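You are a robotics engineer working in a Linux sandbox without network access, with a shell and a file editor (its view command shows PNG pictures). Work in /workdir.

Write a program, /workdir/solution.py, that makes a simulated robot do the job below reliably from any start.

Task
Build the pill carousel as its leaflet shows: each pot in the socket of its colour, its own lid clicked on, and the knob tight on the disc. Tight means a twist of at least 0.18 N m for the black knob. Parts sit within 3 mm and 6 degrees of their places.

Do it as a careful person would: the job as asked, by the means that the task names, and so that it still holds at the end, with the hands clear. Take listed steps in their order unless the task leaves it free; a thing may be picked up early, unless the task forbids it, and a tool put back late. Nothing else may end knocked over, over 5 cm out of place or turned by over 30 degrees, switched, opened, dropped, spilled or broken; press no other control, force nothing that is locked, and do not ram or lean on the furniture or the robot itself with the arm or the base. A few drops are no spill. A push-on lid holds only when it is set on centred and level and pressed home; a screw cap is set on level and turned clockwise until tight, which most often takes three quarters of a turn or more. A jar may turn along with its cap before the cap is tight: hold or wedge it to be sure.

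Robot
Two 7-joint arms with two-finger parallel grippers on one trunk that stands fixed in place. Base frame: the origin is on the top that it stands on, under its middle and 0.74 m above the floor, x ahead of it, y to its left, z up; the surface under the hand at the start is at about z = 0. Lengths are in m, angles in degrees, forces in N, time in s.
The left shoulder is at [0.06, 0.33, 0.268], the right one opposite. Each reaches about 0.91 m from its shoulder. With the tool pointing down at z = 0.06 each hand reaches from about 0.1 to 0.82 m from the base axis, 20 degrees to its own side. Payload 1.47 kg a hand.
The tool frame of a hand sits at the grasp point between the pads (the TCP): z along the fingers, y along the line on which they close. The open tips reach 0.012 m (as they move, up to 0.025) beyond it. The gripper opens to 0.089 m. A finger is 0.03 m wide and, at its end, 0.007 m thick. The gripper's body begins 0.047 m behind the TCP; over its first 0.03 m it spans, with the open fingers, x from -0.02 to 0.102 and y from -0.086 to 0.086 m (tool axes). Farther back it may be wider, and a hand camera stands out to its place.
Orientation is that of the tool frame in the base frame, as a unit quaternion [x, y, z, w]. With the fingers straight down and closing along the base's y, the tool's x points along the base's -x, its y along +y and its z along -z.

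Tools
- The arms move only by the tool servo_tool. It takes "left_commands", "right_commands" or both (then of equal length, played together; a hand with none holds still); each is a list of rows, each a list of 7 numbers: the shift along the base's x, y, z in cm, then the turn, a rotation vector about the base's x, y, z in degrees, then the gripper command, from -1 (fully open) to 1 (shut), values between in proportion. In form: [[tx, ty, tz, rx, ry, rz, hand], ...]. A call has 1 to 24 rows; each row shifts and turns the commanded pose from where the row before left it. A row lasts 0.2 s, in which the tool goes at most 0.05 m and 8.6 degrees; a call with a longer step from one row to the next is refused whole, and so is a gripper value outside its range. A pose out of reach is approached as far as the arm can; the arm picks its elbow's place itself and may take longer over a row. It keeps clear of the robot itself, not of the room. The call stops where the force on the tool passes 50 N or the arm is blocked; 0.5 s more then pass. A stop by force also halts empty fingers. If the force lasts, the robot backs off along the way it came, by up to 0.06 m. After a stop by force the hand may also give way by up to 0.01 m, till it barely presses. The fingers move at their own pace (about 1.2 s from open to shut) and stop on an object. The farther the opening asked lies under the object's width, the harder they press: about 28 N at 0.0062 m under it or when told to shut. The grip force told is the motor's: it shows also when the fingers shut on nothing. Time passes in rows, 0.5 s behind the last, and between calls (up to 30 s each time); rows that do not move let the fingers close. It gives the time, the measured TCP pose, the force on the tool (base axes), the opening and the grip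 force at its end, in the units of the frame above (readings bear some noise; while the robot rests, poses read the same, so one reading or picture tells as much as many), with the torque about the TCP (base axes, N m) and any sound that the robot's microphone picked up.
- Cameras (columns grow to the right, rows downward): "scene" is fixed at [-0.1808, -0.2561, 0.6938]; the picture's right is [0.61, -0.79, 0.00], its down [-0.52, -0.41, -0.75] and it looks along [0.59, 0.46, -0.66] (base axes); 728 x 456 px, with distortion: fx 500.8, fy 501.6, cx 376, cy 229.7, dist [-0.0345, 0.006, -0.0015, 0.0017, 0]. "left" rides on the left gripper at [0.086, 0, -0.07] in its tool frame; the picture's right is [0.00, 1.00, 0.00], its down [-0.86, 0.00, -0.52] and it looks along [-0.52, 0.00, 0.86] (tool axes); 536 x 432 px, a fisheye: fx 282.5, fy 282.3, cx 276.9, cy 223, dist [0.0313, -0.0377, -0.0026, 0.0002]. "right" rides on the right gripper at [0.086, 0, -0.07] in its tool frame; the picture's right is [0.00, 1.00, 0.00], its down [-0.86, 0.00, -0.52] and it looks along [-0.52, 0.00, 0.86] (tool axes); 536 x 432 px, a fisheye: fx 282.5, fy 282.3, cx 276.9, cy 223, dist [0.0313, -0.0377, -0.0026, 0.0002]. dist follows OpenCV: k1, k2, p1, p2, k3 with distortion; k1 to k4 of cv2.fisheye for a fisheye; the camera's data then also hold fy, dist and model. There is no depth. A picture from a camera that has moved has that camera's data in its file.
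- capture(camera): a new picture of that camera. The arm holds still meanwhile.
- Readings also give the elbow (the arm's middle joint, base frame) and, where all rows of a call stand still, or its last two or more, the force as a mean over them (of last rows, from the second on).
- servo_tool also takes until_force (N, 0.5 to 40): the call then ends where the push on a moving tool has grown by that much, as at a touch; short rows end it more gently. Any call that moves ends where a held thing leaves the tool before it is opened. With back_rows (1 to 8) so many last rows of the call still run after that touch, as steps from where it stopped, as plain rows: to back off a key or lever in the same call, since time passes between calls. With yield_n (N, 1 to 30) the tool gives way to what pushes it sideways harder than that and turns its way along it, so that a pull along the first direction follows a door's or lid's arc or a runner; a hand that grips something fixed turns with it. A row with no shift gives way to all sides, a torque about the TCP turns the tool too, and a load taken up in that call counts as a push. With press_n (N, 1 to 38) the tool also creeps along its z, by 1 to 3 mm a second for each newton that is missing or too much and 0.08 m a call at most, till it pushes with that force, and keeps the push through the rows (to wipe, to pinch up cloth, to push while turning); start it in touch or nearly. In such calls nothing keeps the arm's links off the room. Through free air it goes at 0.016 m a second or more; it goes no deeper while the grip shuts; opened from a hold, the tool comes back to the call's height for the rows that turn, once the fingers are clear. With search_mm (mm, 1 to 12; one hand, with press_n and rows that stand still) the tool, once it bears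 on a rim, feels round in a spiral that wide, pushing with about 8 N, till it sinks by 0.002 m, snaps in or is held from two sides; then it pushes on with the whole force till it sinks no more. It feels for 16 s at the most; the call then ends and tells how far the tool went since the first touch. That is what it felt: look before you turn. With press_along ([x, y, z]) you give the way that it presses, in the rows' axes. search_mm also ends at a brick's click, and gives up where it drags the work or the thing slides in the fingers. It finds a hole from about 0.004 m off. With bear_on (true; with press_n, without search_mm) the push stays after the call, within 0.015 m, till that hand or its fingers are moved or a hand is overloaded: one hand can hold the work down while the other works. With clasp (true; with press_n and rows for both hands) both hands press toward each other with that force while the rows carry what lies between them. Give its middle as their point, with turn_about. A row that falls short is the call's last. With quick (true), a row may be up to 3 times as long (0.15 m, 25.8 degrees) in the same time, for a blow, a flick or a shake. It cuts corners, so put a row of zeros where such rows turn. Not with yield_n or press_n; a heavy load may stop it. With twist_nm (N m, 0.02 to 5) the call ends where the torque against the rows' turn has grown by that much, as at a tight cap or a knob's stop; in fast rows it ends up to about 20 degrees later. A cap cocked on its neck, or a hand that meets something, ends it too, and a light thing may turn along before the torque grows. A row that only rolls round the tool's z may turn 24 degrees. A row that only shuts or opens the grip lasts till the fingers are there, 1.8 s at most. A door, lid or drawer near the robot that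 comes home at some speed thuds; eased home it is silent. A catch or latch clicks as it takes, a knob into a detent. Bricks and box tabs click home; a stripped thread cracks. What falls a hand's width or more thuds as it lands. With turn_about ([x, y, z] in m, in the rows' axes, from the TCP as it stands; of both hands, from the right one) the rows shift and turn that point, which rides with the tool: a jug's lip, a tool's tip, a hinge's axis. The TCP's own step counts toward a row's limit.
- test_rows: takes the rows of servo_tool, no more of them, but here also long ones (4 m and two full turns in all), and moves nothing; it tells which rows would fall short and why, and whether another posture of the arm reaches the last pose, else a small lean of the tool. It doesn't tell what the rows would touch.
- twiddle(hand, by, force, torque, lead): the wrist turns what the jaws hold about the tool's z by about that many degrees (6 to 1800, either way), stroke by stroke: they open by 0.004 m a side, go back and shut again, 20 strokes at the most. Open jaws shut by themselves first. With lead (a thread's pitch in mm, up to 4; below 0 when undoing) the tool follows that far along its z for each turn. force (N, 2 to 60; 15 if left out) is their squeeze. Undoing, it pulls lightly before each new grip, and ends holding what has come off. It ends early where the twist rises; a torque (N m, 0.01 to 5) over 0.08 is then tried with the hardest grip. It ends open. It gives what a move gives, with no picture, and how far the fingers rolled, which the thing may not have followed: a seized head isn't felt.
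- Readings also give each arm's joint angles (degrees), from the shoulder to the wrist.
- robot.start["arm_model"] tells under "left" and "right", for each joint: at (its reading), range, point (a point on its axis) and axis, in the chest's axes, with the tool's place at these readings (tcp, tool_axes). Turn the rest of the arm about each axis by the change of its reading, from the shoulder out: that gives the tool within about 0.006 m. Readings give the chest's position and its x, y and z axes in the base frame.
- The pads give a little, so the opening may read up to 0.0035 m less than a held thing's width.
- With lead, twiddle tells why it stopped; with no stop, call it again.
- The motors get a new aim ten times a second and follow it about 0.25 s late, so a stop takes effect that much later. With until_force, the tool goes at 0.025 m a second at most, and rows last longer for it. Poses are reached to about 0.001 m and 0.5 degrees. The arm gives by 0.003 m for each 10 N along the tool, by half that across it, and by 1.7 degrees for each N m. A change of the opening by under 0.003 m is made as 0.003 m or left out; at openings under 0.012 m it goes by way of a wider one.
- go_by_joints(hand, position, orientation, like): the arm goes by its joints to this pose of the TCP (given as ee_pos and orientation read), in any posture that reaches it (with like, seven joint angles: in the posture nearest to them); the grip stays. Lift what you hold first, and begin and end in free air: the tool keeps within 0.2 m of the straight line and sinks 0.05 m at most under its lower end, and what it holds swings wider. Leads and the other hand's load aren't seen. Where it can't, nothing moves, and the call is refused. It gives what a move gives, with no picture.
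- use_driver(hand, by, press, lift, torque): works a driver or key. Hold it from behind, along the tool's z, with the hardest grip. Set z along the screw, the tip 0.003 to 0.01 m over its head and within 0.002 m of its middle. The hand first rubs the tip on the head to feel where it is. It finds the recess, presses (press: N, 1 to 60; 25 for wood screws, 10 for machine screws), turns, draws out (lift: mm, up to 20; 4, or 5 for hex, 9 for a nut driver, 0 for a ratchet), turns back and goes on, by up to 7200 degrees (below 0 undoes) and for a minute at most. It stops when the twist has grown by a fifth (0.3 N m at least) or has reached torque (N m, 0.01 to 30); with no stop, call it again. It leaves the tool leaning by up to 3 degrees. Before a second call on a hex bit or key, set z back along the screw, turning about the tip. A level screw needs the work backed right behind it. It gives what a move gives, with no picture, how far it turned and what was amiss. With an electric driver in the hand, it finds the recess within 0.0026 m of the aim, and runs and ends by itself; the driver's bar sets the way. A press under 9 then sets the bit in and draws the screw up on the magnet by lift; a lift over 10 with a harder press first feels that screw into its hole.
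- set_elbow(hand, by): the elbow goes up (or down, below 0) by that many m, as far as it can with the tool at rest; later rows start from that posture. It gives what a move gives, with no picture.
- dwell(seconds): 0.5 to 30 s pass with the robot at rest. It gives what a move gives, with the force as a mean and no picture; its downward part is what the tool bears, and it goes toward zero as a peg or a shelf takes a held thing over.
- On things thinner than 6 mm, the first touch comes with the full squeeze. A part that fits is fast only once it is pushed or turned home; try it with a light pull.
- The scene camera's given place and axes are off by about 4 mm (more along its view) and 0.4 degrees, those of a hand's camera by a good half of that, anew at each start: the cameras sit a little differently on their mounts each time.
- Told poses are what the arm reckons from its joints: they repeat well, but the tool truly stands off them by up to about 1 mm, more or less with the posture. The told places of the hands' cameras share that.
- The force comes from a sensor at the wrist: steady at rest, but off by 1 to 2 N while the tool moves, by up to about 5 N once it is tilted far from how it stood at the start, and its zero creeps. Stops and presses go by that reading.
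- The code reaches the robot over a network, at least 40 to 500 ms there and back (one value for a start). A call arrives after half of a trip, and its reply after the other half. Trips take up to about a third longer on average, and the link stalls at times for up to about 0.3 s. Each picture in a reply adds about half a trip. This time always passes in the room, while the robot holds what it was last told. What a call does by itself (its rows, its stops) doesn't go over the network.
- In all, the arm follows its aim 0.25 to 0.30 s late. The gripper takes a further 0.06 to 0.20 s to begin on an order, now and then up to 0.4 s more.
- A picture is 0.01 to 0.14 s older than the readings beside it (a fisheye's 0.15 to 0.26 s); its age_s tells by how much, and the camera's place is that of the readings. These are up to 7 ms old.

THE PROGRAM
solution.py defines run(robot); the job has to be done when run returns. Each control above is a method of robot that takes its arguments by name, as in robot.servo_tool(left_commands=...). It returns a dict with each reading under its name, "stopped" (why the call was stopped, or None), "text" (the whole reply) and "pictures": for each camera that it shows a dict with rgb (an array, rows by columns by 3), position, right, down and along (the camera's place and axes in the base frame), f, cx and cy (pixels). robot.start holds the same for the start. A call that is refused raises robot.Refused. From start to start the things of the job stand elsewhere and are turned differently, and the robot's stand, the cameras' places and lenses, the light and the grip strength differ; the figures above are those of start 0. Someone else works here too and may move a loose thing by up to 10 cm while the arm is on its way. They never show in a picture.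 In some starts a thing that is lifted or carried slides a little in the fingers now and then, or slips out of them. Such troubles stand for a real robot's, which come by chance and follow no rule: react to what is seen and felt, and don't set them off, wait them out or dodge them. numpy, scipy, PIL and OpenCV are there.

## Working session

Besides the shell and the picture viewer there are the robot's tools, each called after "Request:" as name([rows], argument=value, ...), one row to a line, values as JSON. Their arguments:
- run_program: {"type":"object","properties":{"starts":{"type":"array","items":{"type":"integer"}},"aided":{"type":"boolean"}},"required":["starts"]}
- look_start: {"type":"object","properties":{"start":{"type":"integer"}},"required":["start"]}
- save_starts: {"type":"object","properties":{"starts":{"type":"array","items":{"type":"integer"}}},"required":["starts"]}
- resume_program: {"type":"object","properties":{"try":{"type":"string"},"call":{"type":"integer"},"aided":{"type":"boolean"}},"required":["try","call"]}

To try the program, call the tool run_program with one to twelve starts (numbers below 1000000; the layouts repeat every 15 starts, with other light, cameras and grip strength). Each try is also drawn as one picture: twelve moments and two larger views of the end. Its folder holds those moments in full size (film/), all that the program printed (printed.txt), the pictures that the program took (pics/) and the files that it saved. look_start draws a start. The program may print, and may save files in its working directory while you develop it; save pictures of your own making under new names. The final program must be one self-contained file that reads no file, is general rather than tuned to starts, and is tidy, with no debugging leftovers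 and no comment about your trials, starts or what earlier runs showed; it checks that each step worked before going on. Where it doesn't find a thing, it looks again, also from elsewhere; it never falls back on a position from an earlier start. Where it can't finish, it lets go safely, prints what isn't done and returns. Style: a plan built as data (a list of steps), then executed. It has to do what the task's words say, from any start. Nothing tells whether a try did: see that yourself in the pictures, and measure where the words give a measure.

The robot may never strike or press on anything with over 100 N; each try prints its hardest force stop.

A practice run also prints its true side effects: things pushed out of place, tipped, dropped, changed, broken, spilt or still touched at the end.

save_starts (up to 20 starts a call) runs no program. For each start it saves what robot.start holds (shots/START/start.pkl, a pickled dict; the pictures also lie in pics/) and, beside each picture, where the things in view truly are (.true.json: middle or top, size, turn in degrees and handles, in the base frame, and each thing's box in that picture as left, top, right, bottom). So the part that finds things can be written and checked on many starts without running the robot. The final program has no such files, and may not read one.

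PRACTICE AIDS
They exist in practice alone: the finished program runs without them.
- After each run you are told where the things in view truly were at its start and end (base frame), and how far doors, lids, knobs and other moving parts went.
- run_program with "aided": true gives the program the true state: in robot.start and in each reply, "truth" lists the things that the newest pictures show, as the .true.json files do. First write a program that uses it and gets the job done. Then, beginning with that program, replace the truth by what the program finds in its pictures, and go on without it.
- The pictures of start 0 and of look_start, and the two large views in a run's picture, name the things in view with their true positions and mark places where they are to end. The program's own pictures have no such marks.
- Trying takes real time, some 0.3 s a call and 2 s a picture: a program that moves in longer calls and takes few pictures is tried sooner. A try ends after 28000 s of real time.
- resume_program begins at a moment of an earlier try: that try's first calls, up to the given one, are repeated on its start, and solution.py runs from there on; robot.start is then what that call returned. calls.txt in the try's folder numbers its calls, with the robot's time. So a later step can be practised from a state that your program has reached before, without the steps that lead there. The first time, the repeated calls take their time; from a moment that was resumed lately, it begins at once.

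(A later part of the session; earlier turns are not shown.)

```bash
cd /workdir && cat src/40_arm.py src/60_plan.py src/90_dev.py
```

```text
# ---------------------------------------------------------------- moving an arm

class Arm:
    """One arm: keeps the pose it was last told, moves it, and notes what it hears."""

    def __init__(self, robot, name, readings):
        self.robot, self.name, self.readings = robot, name, readings
        self.shoulder = SHOULDERS[name]
        self.opening = OPEN
        self.sounds = []
        self.mount = np.zeros(6)  # correction of its camera's told place
        self.aim = self.measured()

    def read(self, what):
        return self.readings[f"{self.name}_{what}"]

    def measured(self):
        return np.array(self.read("ee_pos")), Rotation.from_quat(self.read("orientation"))

    @property
    def pose(self):
        """The told pose, with the heading counted as the wrist is wound."""
        place, turn = self.aim
        x_axis, y_axis, z_axis = turn.as_matrix().T
        wrist = self.read("joint angles")[6] * (1 if self.name == "left" else -1)
        wound = bearing(place[:2] - self.shoulder) + wrist
        heading = wound + wrap(bearing(y_axis) + 90.0 - wound)
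        return np.r_[place, heading, np.degrees(np.arctan2(x_axis[2], -z_axis[2]))]

    def polar(self, swing, radius, z, wrist, pitch=0.0):
        return np.r_[self.shoulder + radius * compass(swing), z, swing + wrist, pitch]

    def to_polar(self, pose):
        swing = self.swing_at(pose)
        return np.array([swing, self.radius_at(pose), pose[2], pose[3] - swing, pose[4]])

    def swing_at(self, place):
        return bearing(place[:2] - self.shoulder)

    def radius_at(self, place):
        return float(length(place[:2] - self.shoulder))

    def rows(self, poses):
        place, turn = self.aim
        grip = float(np.clip(1.0 - 2.0 * self.opening / OPEN, -1.0, 1.0))
        rows = []
        for pose in poses:
            after = attitude(pose)
            rows.append([*((pose[:3] - place) * 100.0).tolist(),
                         *(after * turn.inv()).as_rotvec(degrees=True).tolist(), grip])
            place, turn = pose[:3], after
        return rows

    def paced(self, path, step, turn=7.8):
        """Poses along a path from the present pose, one for each row."""
        path = np.vstack([self.pose, *path])
        change = np.diff(path, axis=0)
        cost = np.maximum(length(change[:, :3]) / step, length(change[:, 3:]) / turn)
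        cost = np.r_[0.0, np.cumsum(np.where(cost < 1e-9, 1.5, cost))]  # a repeat is a pause
        marks = np.linspace(0.0, cost[-1], int(np.ceil(cost[-1])) + 1)[1:]
        if cost[-1] > 0.5:
            marks = np.r_[marks[:-1], cost[-1] - 0.25 * marks[0], cost[-1]]
        return np.column_stack([np.interp(marks, cost, column) for column in path.T])

    def reaches(self, path):
        poses = self.paced(path, 0.02, 10.0)
        if len(poses) > 24:
            keep = np.linspace(0, len(poses) - 6, 20).round().astype(int)[1:]
            poses = np.vstack([poses[keep], poses[-5:]])
        try:
            reply = self.robot.test_rows(**{f"{self.name}_commands": self.rows(poses)})
        except self.robot.Refused:
            return False
        return "fall short" not in reply["text"]

    def call(self, tool, **arguments):
        reply = getattr(self.robot, tool)(**arguments)
        self.readings.update(reply)
        self.sounds += [line for line in reply["text"].splitlines() if line.startswith("heard")]
        return reply

    def servo(self, poses, **options):
        """Runs through poses; tells whether the call ended early at a touch or a twist."""
        for first in range(0, len(poses), 24):
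            part = poses[first:first + 24]
            reply = self.call("servo_tool", **{f"{self.name}_commands": self.rows(part)},
                              **options)
            self.aim = part[-1][:3].copy(), attitude(part[-1])
            why = reply["stopped"] or ""
            if "out of reach" in reply["text"]:
                self.aim = self.measured()
                raise Trouble(f"the {self.name} arm fell short of a pose")
            if why and not (options and "asked" in why) and "search_mm" not in options:
                self.aim = self.measured()
                raise Trouble(why)
            if why:
                return True
        return False

    def follow(self, path, step=0.04):
        """Moves through free air and comes to rest at the path's end."""
        goal = path[-1]
        for _ in range(3):
            self.servo([*self.paced(path, step), goal])
            place, turn = self.measured()
            if (length(place - goal[:3]) < 0.0025
                    and (turn * attitude(goal).inv()).magnitude() < np.radians(1.2)):
                return
            self.aim, path, step = (place, turn), [goal], 0.01
        raise Trouble(f"the {self.name} arm did not arrive")

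    def feel(self, start, goal, force=5.0, step=0.005):
        """Goes along a line that begins close by and stops at a touch; tells if there was one."""
        self.trim()
        touched = self.servo(self.paced([start, goal], step), until_force=force)
        if touched:
            way = unit(goal[:3] - start[:3])
            self.aim = start[:3] + way * ((self.measured()[0] - start[:3]) @ way), self.aim[1]
        return touched

    def look(self):
        picture = self.robot.capture(camera=self.name)["pictures"][self.name]
        return View(picture, self.mount, self.measured(), self.read("gripper_width"))

    def trim(self):
        """Counts further moves from where the tool is, so that its lag is made up."""
        self.aim = self.measured()

    def press(self, force, path=None, rows=3, **options):
        """Pushes down with a force, standing still or along a path."""
        poses = [self.pose] * rows if path is None else self.paced(path, 0.005)
        stopped = self.servo(poses, press_n=force, **options)
        give = 0.0003 * max(self.read("contact_force")[2], 0.0)
        self.aim[0][2] = self.height - give
        return stopped

    @property
    def height(self):
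        return self.read("ee_pos")[2]

    def grip(self, opening):
        self.opening = opening
        place, turn = self.aim
        grip = float(np.clip(1.0 - 2.0 * opening / OPEN, -1.0, 1.0))
        reply = self.call("servo_tool", **{f"{self.name}_commands": [[0.0] * 6 + [grip]]})
        self.aim = self.measured() if reply["stopped"] else (place, turn)
        return self.read("gripper_width")

    def raise_elbow(self):
        """Brings an elbow that has swung out back on top."""
        if abs(self.read("joint angles")[2]) > 25.0:
            try:
                self.call("set_elbow", hand=self.name, by=0.3)
                self.trim()
            except self.robot.Refused:
                pass



# ---------------------------------------------------------------- the plan

@dataclass
class Step:
    """A piece of the job.  Steps of one stage may be taken in any order."""
    stage: int
    words: str
    skill: object
    part: Part = None
    failures: int = 0


def make_plan(builder):
    parts = builder.room.parts
    return [
        Step(0, "find the base and the parts", builder.survey),
        *[Step(1, f"put the {colour} pot in its socket", builder.fit_pot, parts["pot", colour])
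          for colour in COLOURS],
        *[Step(2, f"click the {colour} lid on", builder.fit_lid, parts["lid", colour])
          for colour in COLOURS],
        Step(3, "turn the base as it stood", builder.turn_base_back),
        Step(4, "put the disc on the post", builder.fit_disc, parts["disc", "grey"]),
        Step(5, "screw the knob tight", builder.fit_knob, parts["knob", "black"]),
    ]


def urgency(builder, step):
    """Orders steps: by stage, then those first whose place and part are in easy reach."""
    if step.part is None or step.part.foot is None:
        return step.stage, step.failures, True, 0.0
    arm = builder.left
    return (step.stage, step.failures, arm.radius_at(builder.room.place(step.part)) < NEAR,
            -min(arm.radius_at(step.part.foot), NEAR + 0.05))


def execute(builder, plan, refused):
    """Works through the plan; gives the steps that are left undone."""
    left = list(plan)
    while left:
        step = min(left, key=lambda step: urgency(builder, step))
        if step.failures >= 4:
            break
        try:
            step.skill(*[step.part] if step.part else [])
            left.remove(step)
        except (Trouble, refused) as trouble:
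            step.failures += 1
            print(f"Could not {step.words} at try {step.failures}: {trouble}")
            try:
                builder.recover()
            except (Trouble, refused) as more:
                print(f"Could not clear the hand: {more}")
    return left


def run(robot):
    builder = Builder(robot)
    undone = execute(builder, make_plan(builder), robot.Refused)
    builder.park()
    if undone:
        print("Not done: " + "; ".join(step.words for step in undone))
    else:
        print("The carousel is built.")


# ================================================================ development hooks
import pickle as _pk, time as _tm, traceback as _tb
_LOG = open("log.txt", "w")
np.set_printoptions(precision=4, suppress=True, linewidth=200)
_D = {"depth": 0, "calls": 0, "t": 0.0}
def _say(*a): print("%6.1f #%d" % (_D["t"], _D["calls"]), " " * _D["depth"], *a, file=_LOG, flush=True)
def _short(x):
    if isinstance(x, Part): return f"{x}@{None if x.foot is None else x.foot.round(4)}"
    if isinstance(x, np.ndarray): return str(x.round(4)) if x.size < 12 else "arr"
    if isinstance(x, (float, np.floating)): return "%.4f" % x
    if isinstance(x, (bool, np.bool_, int, str, type(None))): return str(x)
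    if isinstance(x, Arm): return x.name
    return type(x).__name__
def _wrap(cls, name, after=None, pre=True):
    f = getattr(cls, name)
    def g(self, *a, **k):
        args = ",".join(_short(x) for x in a)
        if pre: _say(">", name, args)
        _D["depth"] += 1
        try: r = f(self, *a, **k)
        except Exception as e:
            _D["depth"] -= 1; _say("!", name, repr(e)[:200]); raise
        _D["depth"] -= 1
        if r is not None or after or not pre: _say("<", name, "" if pre else args, "=", _short(r), after(self, r, *a) if after else "")
        return r
    setattr(cls, name, g)
for _n in "survey search pick grasp set_down move_base aim lower recover look_at_base park fit_pot fit_lid fit_disc fit_knob inspect tighten click".split():
    if hasattr(Builder, _n): _wrap(Builder, _n)
_wrap(Builder, "measure", lambda s, r, p, *a: _short(p), False)
_wrap(Builder, "locate", lambda s, r, p, *a: _short(p) + " tilt %.0f" % p.tilt, False)
_wrap(Builder, "measure_base", lambda s, r, *a: f"{s.room.base.foot[:2]} {s.room.base.turn:.2f}", False)
_wrap(Builder, "measure_hold", lambda s, r, *a: f"{s.hold.part.kind} {s.hold.foot * 1e3} pitch {s.hold.pitch:.1f}", False)
_wrap(Builder, "approach", lambda s, r, ranked: "" if r is None else "%s %s J%s" % ([(i, round(float(c), 1)) for i, (c, p) in enumerate(ranked) if (p[-1] == r).all()][:1], s.arm.to_polar(r).round(3), np.round(s.arm.read("joint angles")).astype(int)), False)
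import json as _js
_look = Arm.look
def _look2(s):
    v = _look(s)
    with open("views.jsonl", "a") as f: print(_js.dumps(dict(call=_D["calls"], pos=s.read("ee_pos"), quat=s.read("orientation"), w=s.read("gripper_width"), force=s.read("finger_force"), mount=s.mount.tolist(), truth=_T)), file=f)
    return v
Arm.look = _look2
_fit = fit
def fit(*a, **k):
    r = _fit(*a, **k); _say("  fit", (r[0] * 1e3).round(2), "%.2f" % r[1]); return r
_T = {}
class _Spy:
    def __init__(s, r): s.r = r; s.start = r.start; s.Refused = r.Refused
    def __getattr__(s, name):
        def f(**k):
            _D["calls"] += 1
            try: st = getattr(s.r, name)(**k)
            except s.Refused as e: _say("  .", name, "REFUSED", e); raise
            _D["t"] = st.get("t", _D["t"])
            h = k.get("hand") or ("right" if "right_commands" in k else "left")
            ex = [l[:230] for l in st["text"].split("\n") if not l.startswith(("left_", "right_", "chest", "t:", "left joints", "right joints", "truth"))]
            if name == "capture":
                ch = []
                for t in st.get("truth") or []:
                    now = (t["centre"], t.get("tilt"), t["yaw"] if "base" in t["name"] else "")
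                    if _T.setdefault(t["name"], now) != now: ch.append(f"{t['name']} {now[0]} {now[1]} {now[2]}")
                    _T[t["name"]] = now
                _say("  . capture", "TRUTH " + "; ".join(ch) if ch else "")
            elif name == "test_rows":
                if "fall short" in st["text"]: _say("  . test", " | ".join(ex)[:300])
            else: _say("  .", name[:5], len(k.get(h + "_commands", [])), {a: b for a, b in k.items() if "commands" not in a} or "", st[h + "_ee_pos"], "F", st[h + "_contact_force"], "Tz", st[h + "_ft_torque"][2], "w", st[h + "_gripper_width"], st[h + "_finger_force"], "ez", st[h + "_elbow"][2], " | ".join(ex))
            return st
        return f
_run = run
def run(robot):
    t0 = _tm.time()
    try: _run(_Spy(robot))
    except Exception: _say(_tb.format_exc()); print(_tb.format_exc()[-600:])
    print("sim %.0f s, real %.0f s, cpu %.0f, calls %d" % (_D["t"], _tm.time() - t0, _tm.process_time(), _D["calls"]))
```

```bash
cd /workdir && cat src/50_skills.py
```

```text
# ---------------------------------------------------------------- the skills

# Poses from which the table is looked over, as swing, radius, z, wrist and pitch.
FIRST_LOOKS = [(88, 0.30, 0.27, 90, 15), (58, 0.32, 0.27, 90, 15), (28, 0.32, 0.27, 90, 15),
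               (-2, 0.32, 0.27, 90, 15), (-32, 0.34, 0.27, 90, 15), (-62, 0.36, 0.27, 90, 15),
               (-60, 0.42, 0.27, 20, 15), (-50, 0.38, 0.27, -50, 10)]
SECOND_LOOKS = [(-65, 0.33, 0.25, -60, 20), (-35, 0.34, 0.28, 0, 22), (0, 0.3, 0.25, -40, 5),
                (35, 0.34, 0.28, 0, 22), (70, 0.28, 0.25, -30, 10), (120, 0.26, 0.25, 30, 10)]
PARKED = {"left": (85, 0.38, 0.29), "right": (-15, 0.29, 0.33)}
WRISTS = np.arange(-150.0, 151.0, 15.0)
# How far the hand stands off a part's place so that the camera sees both it and the part.
STAND_OFF = {"pot": 0.003, "lid": 0.027, "disc": 0.1, "knob": 0.085}


class Builder:
    """What the robot can do to the kit.  Each skill checks its result or raises Trouble."""

    def __init__(self, robot):
        readings = dict(robot.start)
        self.left, self.right = Arm(robot, "left", readings), Arm(robot, "right", readings)
        self.arm = self.right
        self.room = Room()
        self.hold = None
        self.clicked = []
        self.base_shift, self.base_turn = np.zeros(3), 0.0  # how far the robot has moved it

    # ------------------------------------------------------------ getting about

    def travel(self, goal):
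        self.arm.follow(self.room.route(self.arm, goal, self.hold))

    def use(self, arm):
        """Gives the work space to this arm."""
        if arm is not self.arm:
            self.park()
            self.arm = arm

    def park(self):
        wrist = np.clip(self.arm.to_polar(self.arm.pose)[3], -140.0, 140.0)
        self.travel(self.arm.polar(*PARKED[self.arm.name], wrist))

    def rank(self, arm, options, opening, beside=None, wanted_wrist=None):
        """Orders ways of doing a piece of work, each a list of poses, by ease and by room."""
        options = np.array(options)
        known, other = (gap.min(1) for gap in self.room.gaps(options, opening, beside=beside))
        wanted_wrist = arm.to_polar(arm.pose)[3] if wanted_wrist is None else wanted_wrist
        ranked = []
        for poses, gap, leeway in zip(options, known, other):
            _, radius, _, wrist, pitch = arm.to_polar(poses[-1])
            folded = min(arm.radius_at(backed(pose, 0.27)) for pose in poses)
            if gap > 0.001 and folded > 0.175 and radius < FAR + 0.003 * abs(pitch):
                cost = (6.0 * max(1.0 - gap / 0.018, 0.0) ** 2
                        + 2.0 * max(1.0 - leeway / 0.03, 0.0) ** 2
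                        + 130.0 * max(NEAR + 0.02 - folded, 0.0)
                        + 3.0 * (abs(pitch) > 10.0) + abs(pitch) / 30.0
                        + abs(wrist - wanted_wrist) / 150.0 + (wrist / 250.0) ** 2)
                ranked.append((cost, poses))
        return sorted(ranked, key=lambda option: option[0])

    def approach(self, ranked):
        """Goes to the first pose of the best way that the arm can follow; gives its last."""
        for _, poses in ranked[:30]:
            route = self.room.route(self.arm, poses[0], self.hold)
            if self.arm.reaches([*route, *poses[1:]]):
                self.arm.follow(route)
                return poses[-1]
        return None

    def lift(self, by=0.05):
        self.arm.follow([backed(self.arm.pose, by)], 0.02)

    # ------------------------------------------------------------ finding things

    def tour(self, looks):
        self.use(self.left)
        for look in looks:
            self.travel(self.arm.polar(*look))
            yield self.arm.look()

    def look_at(self, place, height=0.2, wrists=WRISTS[4:-4]):
        """A picture of a place and its surroundings from above."""
        arm, options = self.arm, []
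        for wrist in wrists:
            spot = place[:2] - 0.02 * compass(arm.swing_at(place) + wrist)
            radius = np.clip(arm.radius_at(spot), NEAR + 0.03, FAR - 0.1)
            options += [[arm.polar(arm.swing_at(spot), radius, z, wrist, min(100 * (z - 0.14), 10))]
                        for z in (height, height + 0.03)]
        if self.approach(self.rank(arm, options, arm.opening)) is None:
            raise Trouble("there is no pose to look from")
        return arm.look()

    def survey(self):
        """Finds the base and the parts, and with the base the true seat of the camera."""
        room = self.room
        views = list(self.tour(FIRST_LOOKS))
        if not self.identify(views):
            views += self.tour(SECOND_LOOKS)
            self.identify(views)
        if room.base is None:
            raise Trouble("the base is nowhere to be seen")
        room.chart(views)
        close = [self.look_at(room.base.foot, 0.14, WRISTS[abs(WRISTS - wrist) < 20])
                 for wrist in (-100, 0, 100)]
        base = find_base(close) or room.base
        change, share = fit(close, lambda c: [*base.moved(c).rings(), base.moved(c).plate],
                            [0.005, 0.005, 0.0, 0.05] + [0.0025] * 3 + [0.005] * 3,
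                            [base.post], (9, 6, 4, 2.5, 2), np.zeros(6))
        room.set_base(base.moved(change))
        if share < 0.8:
            raise Trouble("the pictures of the base do not agree")
        self.left.mount = change[4:]

    def identify(self, views):
        """Looks for everything in these views; tells whether all was found."""
        base = find_base(views)
        if base:
            self.room.set_base(base)
        return all([self.locate(part, views) for part in self.room.parts.values()]) and bool(base)

    def locate(self, part, views):
        """Looks for a loose part in these views; tells whether it was found."""
        part.foot = None
        for seen, worth in sightings(views, [replace(part, foot=np.zeros(3), lean=np.zeros(3))]):
            if worth > 0.2 and self.room.distances(seen.middle[None] - UP)[0][0] > 0.008:
                part.foot, part.lean = seen.foot, seen.lean
                return True
        return False

    def search(self, part, near=None):
        """Looks for a loose part round the place where it last was, then everywhere."""
        if near is not None and self.locate(part, [self.look_at(near)]):
            return
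        views = []
        for view in self.tour(SECOND_LOOKS + FIRST_LOOKS):
            views.append(view)
            if self.locate(part, views[-4:]):
                return
        raise Trouble(f"the {part} is nowhere to be seen")

    def measure(self, part, view):
        """Corrects a standing part's place by its outline; tells whether it is there."""
        others = [other for other in self.room.things() if other is not part]
        others += [self.hold.at(self.arm.measured())] if self.hold else []
        change, share = fit([view], lambda c: [part.moved(c)], [0.005, 0.005, 0.0007, 0, 0, 0],
                            others, (12, 7, 4, 2.5, 2))
        if share > 0.6:
            part.foot = part.foot + change[:3] * [1, 1, 0]
        return share > 0.6

    def measure_base(self, view):
        """Corrects the base's place by its outlines; tells whether it was found."""
        room = self.room
        before, held = room.base, [self.hold.at(self.arm.measured())] if self.hold else []
        for afresh in (False, True):
            base = (find_base([view]) or before) if afresh else before
            room.set_base(base)
            change, share = fit([view], lambda c: [*base.moved(c).rings(), base.moved(c).plate],
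                                [0.004, 0.004, 0.001, 0.04],
                                [base.post, *room.fitted, *room.loose(), *held], (9, 5, 3, 2))
            if share > 0.65:
                room.set_base(base.moved(change))
                return True
        room.set_base(before)
        return False

    def look_at_base(self):
        """A picture in which the base has been measured."""
        for height, wrists in ((0.15, WRISTS[4:-4]), (0.24, WRISTS[4:9]), (0.24, WRISTS[-9:-4])):
            view = self.look_at(self.room.base.foot, height, wrists)
            if self.measure_base(view):
                return view
        raise Trouble("the base is not to be seen")

    def measure_hold(self, view):
        """Corrects how the held part lies in the fingers by its outline."""
        tool, fits = self.arm.measured(), []
        axes = np.kron(np.eye(2), tool[1].as_matrix())
        for slide, tip in itertools.product((0.0, 0.005, 0.01), (0.0, -0.25, 0.25)):
            guess = self.hold.at(tool).moved(axes @ [0.0, 0.0, slide, 0.0, tip, 0.0])
            change, share = fit([view], lambda c: [guess.moved(axes @ c)],
                                [0.003, 0.002, 0.002, 0.0, 0.06, 0.0], (), (10, 6, 3, 2, 2))
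            fits.append((share, guess.moved(axes @ change)))
            if share > 0.8:
                break
        share, seen = max(fits, key=lambda pair: pair[0])
        if share < 0.55:
            raise Trouble(f"the {seen} is not to be seen in the fingers")
        if seen.tilt < 3.0:
            level = replace(seen, lean=np.zeros(3))
            change, _ = fit([view], lambda c: [level.moved(c)], [0.002] * 3 + [0] * 3, (), (3, 2))
            seen = level.moved(change)
        self.hold = Hold.of(self.hold.part, seen, tool)

    # ------------------------------------------------------------ taking and leaving things

    def reach_for(self, part):
        """Brings an open hand over a loose part; gives the pose in which to grip it."""
        opening, choices = part.shape.grip_width + 0.022, []
        upright = replace(part, foot=np.zeros(3), lean=np.zeros(3))
        grip = grasp_pose(upright, 0.0, 0.0)
        ways_in = self.ways_in(Hold.of(part, upright, (grip[:3], attitude(grip))))
        later_wrist = self.left.to_polar(ways_in[0][1][-1])[3] if ways_in else 0.0
        for arm in (self.left, self.right):
            poses = [grasp_pose(part, arm.swing_at(part.foot) + wrist, pitch)
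                     for wrist in WRISTS for pitch in (0, -15, -23, -30, 15, 30, 45)]
            options = [[backed(pose, by) for by in (0.055, 0.025, 0.0)] for pose in poses]
            ranked = self.rank(arm, options, opening, part.middle, later_wrist)
            if ranked:
                choices.append((ranked[0][0] + 7.0 * (arm is self.right), arm, ranked))
                if choices[-1][0] < 7.0:
                    break
        for _, arm, ranked in sorted(choices, key=lambda choice: choice[0]):
            self.use(arm)
            arm.opening = opening
            pose = self.approach(ranked)
            if pose is not None:
                return pose
        raise Trouble(f"no hand gets at the {part}")

    def pick(self, part):
        """Takes a loose part off the table."""
        if part.foot is None:
            self.search(part)
        for _ in range(5):
            expected = part.foot
            pose = self.reach_for(part)
            view = self.arm.look()
            if self.measure(part, view):
                if self.grasp(part, grasp_pose(part, *pose[3:])):
                    part.foot = None
                    return self.lift(0.035)
            elif not self.locate(part, [view]):
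                self.search(part, expected)
        raise Trouble(f"the {part} could not be gripped")

    def grasp(self, part, pose):
        """Goes down round a part and shuts the fingers; tells whether they hold it."""
        arm, width, opening = self.arm, part.shape.grip_width, self.arm.opening
        start = backed(pose, length(arm.pose[:3] - pose[:3]))
        if not arm.feel(backed(start, -0.005), pose, 6.0):
            if abs(arm.grip(width - 0.008) - width) < 0.003:
                self.hold = Hold.of(part, part, arm.measured())
                return True
            arm.grip(opening)
        arm.follow([start], 0.02)
        return False

    def release(self, rise=0.04):
        part = self.hold.part
        self.hold = None
        self.arm.grip(part.shape.grip_width + 0.01)
        self.lift(rise)

    def lower(self, goal, above):
        """Feels the held part down to a pose; gives how far above that it came to rest."""
        arm = self.arm
        arm.follow([shifted(goal, (arm.pose[2] - goal[2]) * UP)] * 2
                   + [shifted(goal, (above + 0.003) * UP)], 0.02)
        arm.feel(shifted(goal, above * UP), shifted(goal, -0.005 * UP), 4.0, 0.003)
        return arm.height - goal[2]

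    def set_down(self):
        """Stands the held part on a free spot where the left hand can take it from above."""
        arm, part = self.arm, self.hold.part
        for spot in self.room.free_spots(part, arm.pose, arm):
            goals = [self.hold.pose(spot, arm.swing_at(spot) + wrist) for wrist in WRISTS]
            options = [[shifted(goal, 0.05 * UP), backed(goal, 0.04), goal] for goal in goals]
            goal = self.approach(self.rank(arm, options, part.shape.grip_width + 0.01))
            if goal is not None:
                if self.lower(goal, 0.042) < 0.008:
                    part.foot, part.lean = spot, np.zeros(3)
                    return self.release(0.055)
                arm.follow([shifted(goal, 0.06 * UP)], 0.02)
        raise Trouble(f"there is no place to set the {part} down")

    def take(self, part):
        """Gets a part into the left hand, upright between fingers that point straight down."""
        for _ in range(3):
            self.pick(part)
            if self.arm is self.left and abs(self.hold.pitch) < 5.0:
                return
            self.set_down()
        raise Trouble(f"the {part} could not be taken from above")

    def move_base(self, shift, turn):
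        """Takes the base by its post and shifts and turns it, just off the table."""
        arm, room = self.arm, self.room
        arm.opening = 0.034
        self.look_at_base()
        before, post = room.base, room.base.post
        grips = [grasp_pose(post, arm.swing_at(post.foot) + wrist - turn / 2, 0.0)
                 for wrist in WRISTS if abs(wrist) + abs(turn) / 2 <= 105.0]
        options = [[backed(pose, 0.06), pose] for pose in sorted(
            grips, key=lambda pose: abs(arm.to_polar(pose)[3] + turn / 2))]
        pose = self.approach(list(enumerate(options)))
        if pose is None or not self.grasp(post, pose):
            raise Trouble("the base could not be taken by its post")
        self.hold, goal = None, pose + np.r_[shift, turn, 0.0]
        try:
            arm.follow([shifted(pose, 0.004 * UP)] * 2 + [shifted(goal, 0.004 * UP)] * 2 + [goal],
                       0.01)
        finally:
            arm.grip(0.034)
            self.lift(0.06)
            room.set_base(before.moved(np.r_[shift, np.radians(turn)]))
            self.look_at_base()
            self.base_shift += room.base.foot - before.foot
            self.base_turn += wrap(room.base.turn - before.turn)

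    def bring_in_reach(self, part):
        """Where the base stands close to the left shoulder, eases it out a little and turns
        a part's place away from the shoulder."""
        arm, room = self.left, self.room
        for _ in range(4):
            if arm.radius_at(room.place(part)) >= NEAR - 0.005:
                return
            self.use(arm)
            middle, swing = room.base.foot, arm.swing_at(room.base.foot)
            shifts = [np.r_[size * compass(swing + angle), 0.0] - self.base_shift
                      for size in (0.015, 0.03, 0.044) for angle in range(-60, 61, 15)]
            shifts = [shift for shift in shifts if room.base_room(middle + shift) > 0.008]
            shift = max([np.zeros(3), *shifts], key=lambda s: min(arm.radius_at(middle + s), 0.275)
                        - 0.1 * length(s))
            turn = 0.0
            if arm.radius_at(room.place(part) + shift) < NEAR and length(shift) < 0.01:
                waiting = [room.base.direction(other.colour) for other in room.parts.values()
                           if other.kind == part.kind and other not in room.fitted
                           and other.colour in HUES and arm.radius_at(room.place(other)) < NEAR]
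                if not waiting:
                    return
                turn = min(np.arange(-175.0, 176.0, 5.0), key=lambda t: abs(t) + 10.0 * max(
                    abs(wrap(np.array(waiting) + t - swing)).max() - 100.0, 0.0))
            self.move_base(shift, turn)

    def turn_base_back(self):
        self.use(self.left)
        for _ in range(3):
            if abs(wrap(self.base_turn)) < 8.0:
                return
            self.move_base(np.zeros(3), -wrap(self.base_turn))
        raise Trouble("the base does not turn back")

    # ------------------------------------------------------------ building

    def ways_in(self, hold):
        """Ways to bring a held part to its place, best first: poses to look, to go in, to rest."""
        kind, place = hold.part.kind, self.room.place(hold.part)
        rise = ENTRY[kind] - place[2] + 0.021
        goals = [hold.pose(place, self.left.swing_at(place) + wrist) for wrist in WRISTS]
        options = [[shifted(goal, np.r_[-STAND_OFF[kind] * compass(goal[3]), rise]),
                    shifted(goal, rise * UP), goal] for goal in goals]
        return self.rank(self.left, options, hold.part.shape.grip_width + 0.01, place)

    def aim(self, part):
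        """Carries the held part to its place and measures both; gives the pose that seats it."""
        arm, room = self.arm, self.room
        for _ in range(4):
            place = room.place(part)
            goal = self.approach(self.ways_in(self.hold))
            if goal is None:
                raise Trouble(f"the place of the {part} is out of reach")
            view = arm.look()
            self.measure_hold(view)
            if abs(self.hold.pitch) > 12.0 or abs(self.hold.foot[0]) > 0.01:
                raise Trouble(f"the {part} has slid in the fingers")
            if not self.measure_base(view):
                self.look_at_base()
            elif length(room.place(part) - place) < 0.008:
                place = room.place(part)
                if part.kind == "lid":
                    pot = room.parts["pot", part.colour]
                    if not self.measure(pot, view) or length(pot.foot[:2] - place[:2]) > 0.003:
                        raise Trouble(f"the {pot} is not in its socket")
                    place[:2] = pot.foot[:2]
                return self.hold.pose(place, goal[3])
        raise Trouble(f"the place of the {part} could not be measured")

    def seat(self, part):
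        """Brings a part from the table to its place and lets go of it there."""
        self.bring_in_reach(part)
        self.take(part)
        arm, depth = self.arm, ENTRY[part.kind] - REST[part.kind]
        for _ in range(3):
            goal = self.aim(part)
            high = self.lower(goal, depth + 0.003)
            if 0.5 * min(depth, 0.008) < high < depth + 0.003:
                arm.press(8.0, search_mm=3)
                arm.trim()
                arm.feel(arm.pose, np.r_[arm.pose[:2], goal[2] - 0.005, goal[3:]], 4.0, 0.003)
                high = arm.height - goal[2]
            if -0.0045 < high <= 0.5 * min(depth, 0.008):
                self.room.fitted.append(part)
                self.room.set_base(self.room.base)
                return
            self.lift(0.03)
        raise Trouble(f"the {part} does not go into its place")

    def fit_pot(self, part):
        self.seat(part)
        self.release()

    def fit_lid(self, part):
        """Sets a lid on its pot and presses it, with the fingertips, till it clicks."""
        arm = self.left
        arm.sounds.clear()
        self.seat(part)
        middle = self.hold.at(arm.measured()).foot[:2]
        self.release(0.018)
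        arm.grip(0.015)
        top = np.r_[middle, LID_TOP + finger_reach(0.015), arm.pose[3], 0.0]
        arm.feel(shifted(top, 0.004 * UP), shifted(top, -0.006 * UP), 4.0, 0.003)
        for force in (22.0, 38.0):
            arm.press(force)
            if any("snap" in sound for sound in arm.sounds):
                self.clicked.append(part)
                break
        arm.follow([shifted(top, 0.02 * UP)], 0.02)
        if part not in self.clicked:
            raise Trouble(f"the {part} did not click")

    def fit_disc(self, part):
        self.seat(part)
        self.release()

    def fit_knob(self, part):
        """Sets the knob on the stud, starts its thread under a light push and runs it down."""
        arm, width = self.left, part.shape.grip_width
        self.seat(part)
        self.hold = None
        arm.grip(width + 0.012)
        swing = arm.swing_at(part.foot)
        pose = shifted(grasp_pose(part, swing + 140.0, 0.0), 0.002 * UP)
        arm.follow([pose])
        if abs(arm.grip(width - 0.008) - width) > 0.003:
            raise Trouble("the knob is not on the stud")
        arm.press(5.0, [pose - [0, 0, 0, 280.0, 0]], twist_nm=0.25)
        arm.grip(width + 0.012)
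        arm.trim()
        arm.follow([np.r_[pose[:2], arm.height, swing + 60.0, 0.0]])
        for _ in range(4):
            reply = arm.call("twiddle", hand=arm.name, by=1080, force=25, torque=0.25,
                             lead=THREAD_PITCH_MM)
            arm.trim()
            if reply["stopped"]:
                break
        arm.opening = arm.read("gripper_width")
        arm.grip(width - 0.008)
        tight = arm.servo([arm.pose - [0, 0, 0, turn, 0] for turn in np.arange(0.5, 12.1, 0.5)],
                          twist_nm=0.25)
        arm.grip(width + 0.012)
        arm.trim()
        self.lift()
        if not tight:
            raise Trouble("the knob is not tight")

    def recover(self):
        """After trouble: gets the hand clear and empty."""
        arm = self.arm
        arm.trim()
        if self.hold:
            width = self.hold.part.shape.grip_width
            if arm.grip(width - 0.008) < width - 0.005:
                self.hold = None
        else:
            arm.grip(min(arm.read("gripper_width") + 0.008, OPEN))
        if arm.height < 0.14:
            self.lift(0.04)
        if self.hold:
            self.set_down()
```

```bash
cd /workdir && cat dev/lib.py dev/ed.py dev/lg.sh; ls dev runs shots; nproc; free -g
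```

```text
import glob,json,pickle,sys,time,types
sys.path.insert(0,'/workdir/dev')
S=types.ModuleType('sol'); sys.modules['sol']=S
_src=''.join(open(f).read() for f in sorted(glob.glob('/workdir/src/[0-8]*.py')))
open('/tmp/sol_all.py','w').write(_src)
exec(compile(_src,'/tmp/sol_all.py','exec'),S.__dict__)
globals().update({k:v for k,v in S.__dict__.items() if not k.startswith('__')})
from lay import truth
np.set_printoptions(precision=4,suppress=True,linewidth=160)
R0=np.array([[0,1,0],[-0.8563,0,-0.5165],[-0.5165,0,0.8563]]).T
def loadview(f,opening=0.089,mount=np.zeros(6)):
    if f.endswith('.pkl'): p=pickle.load(open(f,'rb'))['pic']
    else:
        p=json.load(open(f[:-4]+'.json')); p['rgb']=cv2.imread(f)[:,:,::-1]
    A=np.array([p['right'],p['down'],p['along']]).T@R0.T
    tool=(np.array(p['position'])-A@[0.086,0,-0.07],Rotation.from_matrix(A))
    v=View(p,mount,tool,opening); v.raw=np.ascontiguousarray(p['rgb'][:,:,::-1]); v.tool=tool; return v
def show(v,parts=(),s=1,box=None,mask=True,gamma=0.8):
    im=(255*(v.raw/255.)**gamma).astype(np.uint8); x0,y0,x1,y1=box or (0,0,536,432)
    if mask: im[cv2.morphologyEx(v.clear,cv2.MORPH_GRADIENT,np.ones((2,2)))>0]=(0,255,255)
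    im=cv2.resize(im[y0:y1,x0:x1],None,fx=s,fy=s,interpolation=cv2.INTER_CUBIC if s>1 else cv2.INTER_AREA)
    for p in parts:
        h=((v.silhouette(p)[:,0]-[x0,y0]+.5)*s-.5)
        cv2.polylines(im,[(h*16).round().astype(np.int32)],True,(255,0,255),1,cv2.LINE_AA,4)
    return im
def sheet(ims,nc,out='/workdir/v/a.png'):
    h=max(i.shape[0] for i in ims); w=max(i.shape[1] for i in ims)
    ims=[cv2.copyMakeBorder(i,0,h-i.shape[0],0,w-i.shape[1],0) for i in ims]
    while len(ims)%nc: ims.append(ims[0]*0)
    cv2.imwrite(out,np.vstack([np.hstack(ims[i:i+nc]) for i in range(0,len(ims),nc)]))
def pic(run,call):
    d=glob.glob(f'/workdir/runs/{run}')[0]
    caps=[int(l.split()[0]) for l in open(d+'/calls.txt') if 'capture' in l]
    fs=[f for f in sorted(glob.glob(d+'/pics/*.png'),key=lambda f:int(f.split('/')[-1].split('_')[0])) if '/000_' not in f]
    return fs[caps.index(call)-(len(caps)-len(fs))]
def rv(run,call,opening=None):
    d=glob.glob(f'/workdir/runs/{run}')[0]; f=pic(run,call)
    try: m={j['call']:j for j in map(json.loads,open(d+'/views.jsonl'))}[call]
    except Exception: return loadview(f,opening or 0.035)
    p=json.load(open(f[:-4]+'.json')); p['rgb']=cv2.imread(f)[:,:,::-1]
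    tool=(np.array(m['pos']),Rotation.from_quat(m['quat']))
    v=View(p,np.array(m['mount']),tool,m['w']); v.raw=np.ascontiguousarray(p['rgb'][:,:,::-1]); v.tool=tool; v.meta=m; return v
def label(im,t): cv2.putText(im,str(t),(4,16),0,0.55,(0,255,255),2); return im
def survey_room(run,n=8):
    d=glob.glob(f'/workdir/runs/{run}')[0]
    caps=[int(l.split()[0]) for l in open(d+'/calls.txt') if 'capture' in l]
    V=[rv(run,c) for c in caps[:n]]; B=Builder.__new__(Builder); B.room=Room(); B.hold=None; B.identify(V); B.room.chart(V); return B,V
def mapim(H,P,s=5):
    im=cv2.applyColorMap((np.clip(H/0.27,0,1)*255).astype(np.uint8),cv2.COLORMAP_JET); im[H<0.005]=255
    im=cv2.resize(im,None,fx=s,fy=s,interpolation=0)
    for p in P: cv2.circle(im,tuple((((p.foot[:2]-CORNER)/CELL+.5)*s).astype(int)),int(p.shape.radius/CELL*s),(0,0,0),1)
    return np.ascontiguousarray(im[::-1])
def edit(f,*pairs):
    f='/workdir/src/'+f; s=open(f).read()
    for a,b in pairs:
        assert s.count(a)==1,(f,a,s.count(a)); s=s.replace(a,b)
    open(f,'w').write(s)
def between(f,a,b,new):
    f='/workdir/src/'+f; s=open(f).read(); i=s.index(a); j=s.index(b,i) if b else len(s); open(f,'w').write(s[:i]+new+s[j:])
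#!/bin/bash
# lg.sh run from to
awk -v a=$2 -v b=$3 '{n=substr($2,2)+0} n>=a&&n<=b' /workdir/runs/$1/log.txt | grep -vE "^ *[0-9.]+ #[0-9]+ +(! (aim|pick|approach)|> (lower|grasp|aim))" | sed -E "s/; the commanded pose.*//; s/the force on the tool changed by as much as was asked/TOUCH/; s/\(left hand\)//; s/ +/ /g; s/'until_force'/uf/; s/, /,/g; s/,View//; s/ list =//" | cut -c1-${4:-190}
dev:
ed.py
lay.py
lg.sh
lib.py
mont.py
pk2png.py
t1.py
t2.py
t3.py
t4.py
t5.py
t6.py
t7.py
t8.py
t9.py
vlib.py
xlib.py

runs:
003_start13
004_start13
005_start13
006_start13
007_start13
008_start13
009_start13
010_start13
011_start0
011_start10
011_start12
011_start2
011_start4
011_start5
011_start6
011_start8
012_start3
013_start0
013_start2
013_start4
013_start7

shots:
0
1
10
11
12
13
14
2
3
4
5
6
7
8
9
2
               total        used        free      shared  buff/cache   available
Mem:               3           0           3           0           0           3
Swap:              0           0           0
```

```bash
cd /workdir && grep -n "left the tool\|Trouble" runs/013_start2/log.txt | cut -c1-260 | head -40; echo; grep -n "left the tool\|Trouble" runs/013_start4/log.txt | cut -c1-260 | head -20; echo; grep -n "left the tool\|Trouble" runs/013_start0/log.txt | cut -c1-260 | head
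```

```text
452: 476.5 #236     . servo 4  [0.3199, 0.3677, 0.0928] F [-0.3, 0.3, 0.7] Tz 0.0 w 0.0143 0.1 ez 0.5429 stopped in row 3 (left hand): the held thing left the tool; the commanded pose is now the measured one
453: 476.5 #236  ! fit_lid Trouble('stopped in row 3 (left hand): the held thing left the tool; the commanded pose is now the measured one')
490: 511.9 #255     . servo 4  [0.3392, 0.3117, 0.0934] F [-0.3, 0.1, 0.8] Tz 0.0 w 0.0151 0.0 ez 0.555 stopped in row 3 (left hand): the held thing left the tool; the commanded pose is now the measured one
491: 511.9 #255  ! fit_lid Trouble('stopped in row 3 (left hand): the held thing left the tool; the commanded pose is now the measured one')
528: 549.6 #274     . servo 4  [0.3089, 0.2648, 0.0918] F [-0.3, 0.4, 0.3] Tz 0.0 w 0.0151 0.0 ez 0.5451 stopped in row 3 (left hand): the held thing left the tool; the commanded pose is now the measured one
529: 549.6 #274  ! fit_lid Trouble('stopped in row 3 (left hand): the held thing left the tool; the commanded pose is now the measured one')
542: 558.6 #280    ! grasp Trouble('the left arm fell short of a pose')
543: 558.6 #280   ! pick Trouble('the left arm fell short of a pose')
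544: 558.6 #280  ! fit_lid Trouble('the left arm fell short of a pose')

395: 400.3 #202    ! approach Trouble('stopped in row 3 (left hand): the force on the tool passed its limit at 58 N (the readings are from after the stop); the commanded pose is now the measured one')
396: 400.3 #202   ! pick Trouble('stopped in row 3 (left hand): the force on the tool passed its limit at 58 N (the readings are from after the stop); the commanded pose is now the measured one')
397: 400.3 #202  ! fit_lid Trouble('stopped in row 3 (left hand): the force on the tool passed its limit at 58 N (the readings are from after the stop); the commanded pose is now the measured one')
543: 547.5 #280     . servo 4  [0.3832, 0.1333, 0.0886] F [0.1, 0.7, -0.9] Tz 0.02 w 0.0156 0.3 ez 0.5631 stops so far: 1, the hardest at 58 N | stopped in row 2 (left hand): the held thing left the tool; the commanded pose is now the measured one
544: 547.5 #280  ! fit_lid Trouble('stopped in row 2 (left hand): the held thing left the tool; the commanded pose is now the measured one')

418: 467.6 #215       . servo 9  [0.4622, 0.2478, 0.0967] F [0.1, 0.6, -0.4] Tz 0.0 w 0.034 0.1 ez 0.56 stopped in row 9 (left hand): the held thing left the tool; the commanded pose is now the measured one
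419: 467.6 #215    ! approach Trouble('stopped in row 9 (left hand): the held thing left the tool; the commanded pose is now the measured one')
420: 467.6 #215   ! aim Trouble('stopped in row 9 (left hand): the held thing left the tool; the commanded pose is now the measured one')
421: 467.6 #215  ! fit_lid Trouble('stopped in row 9 (left hand): the held thing left the tool; the commanded pose is now the measured one')
623: 674.6 #324   ! pick Trouble('the teal lid could not be gripped')
624: 674.6 #324  ! fit_lid Trouble('the teal lid could not be gripped')
```

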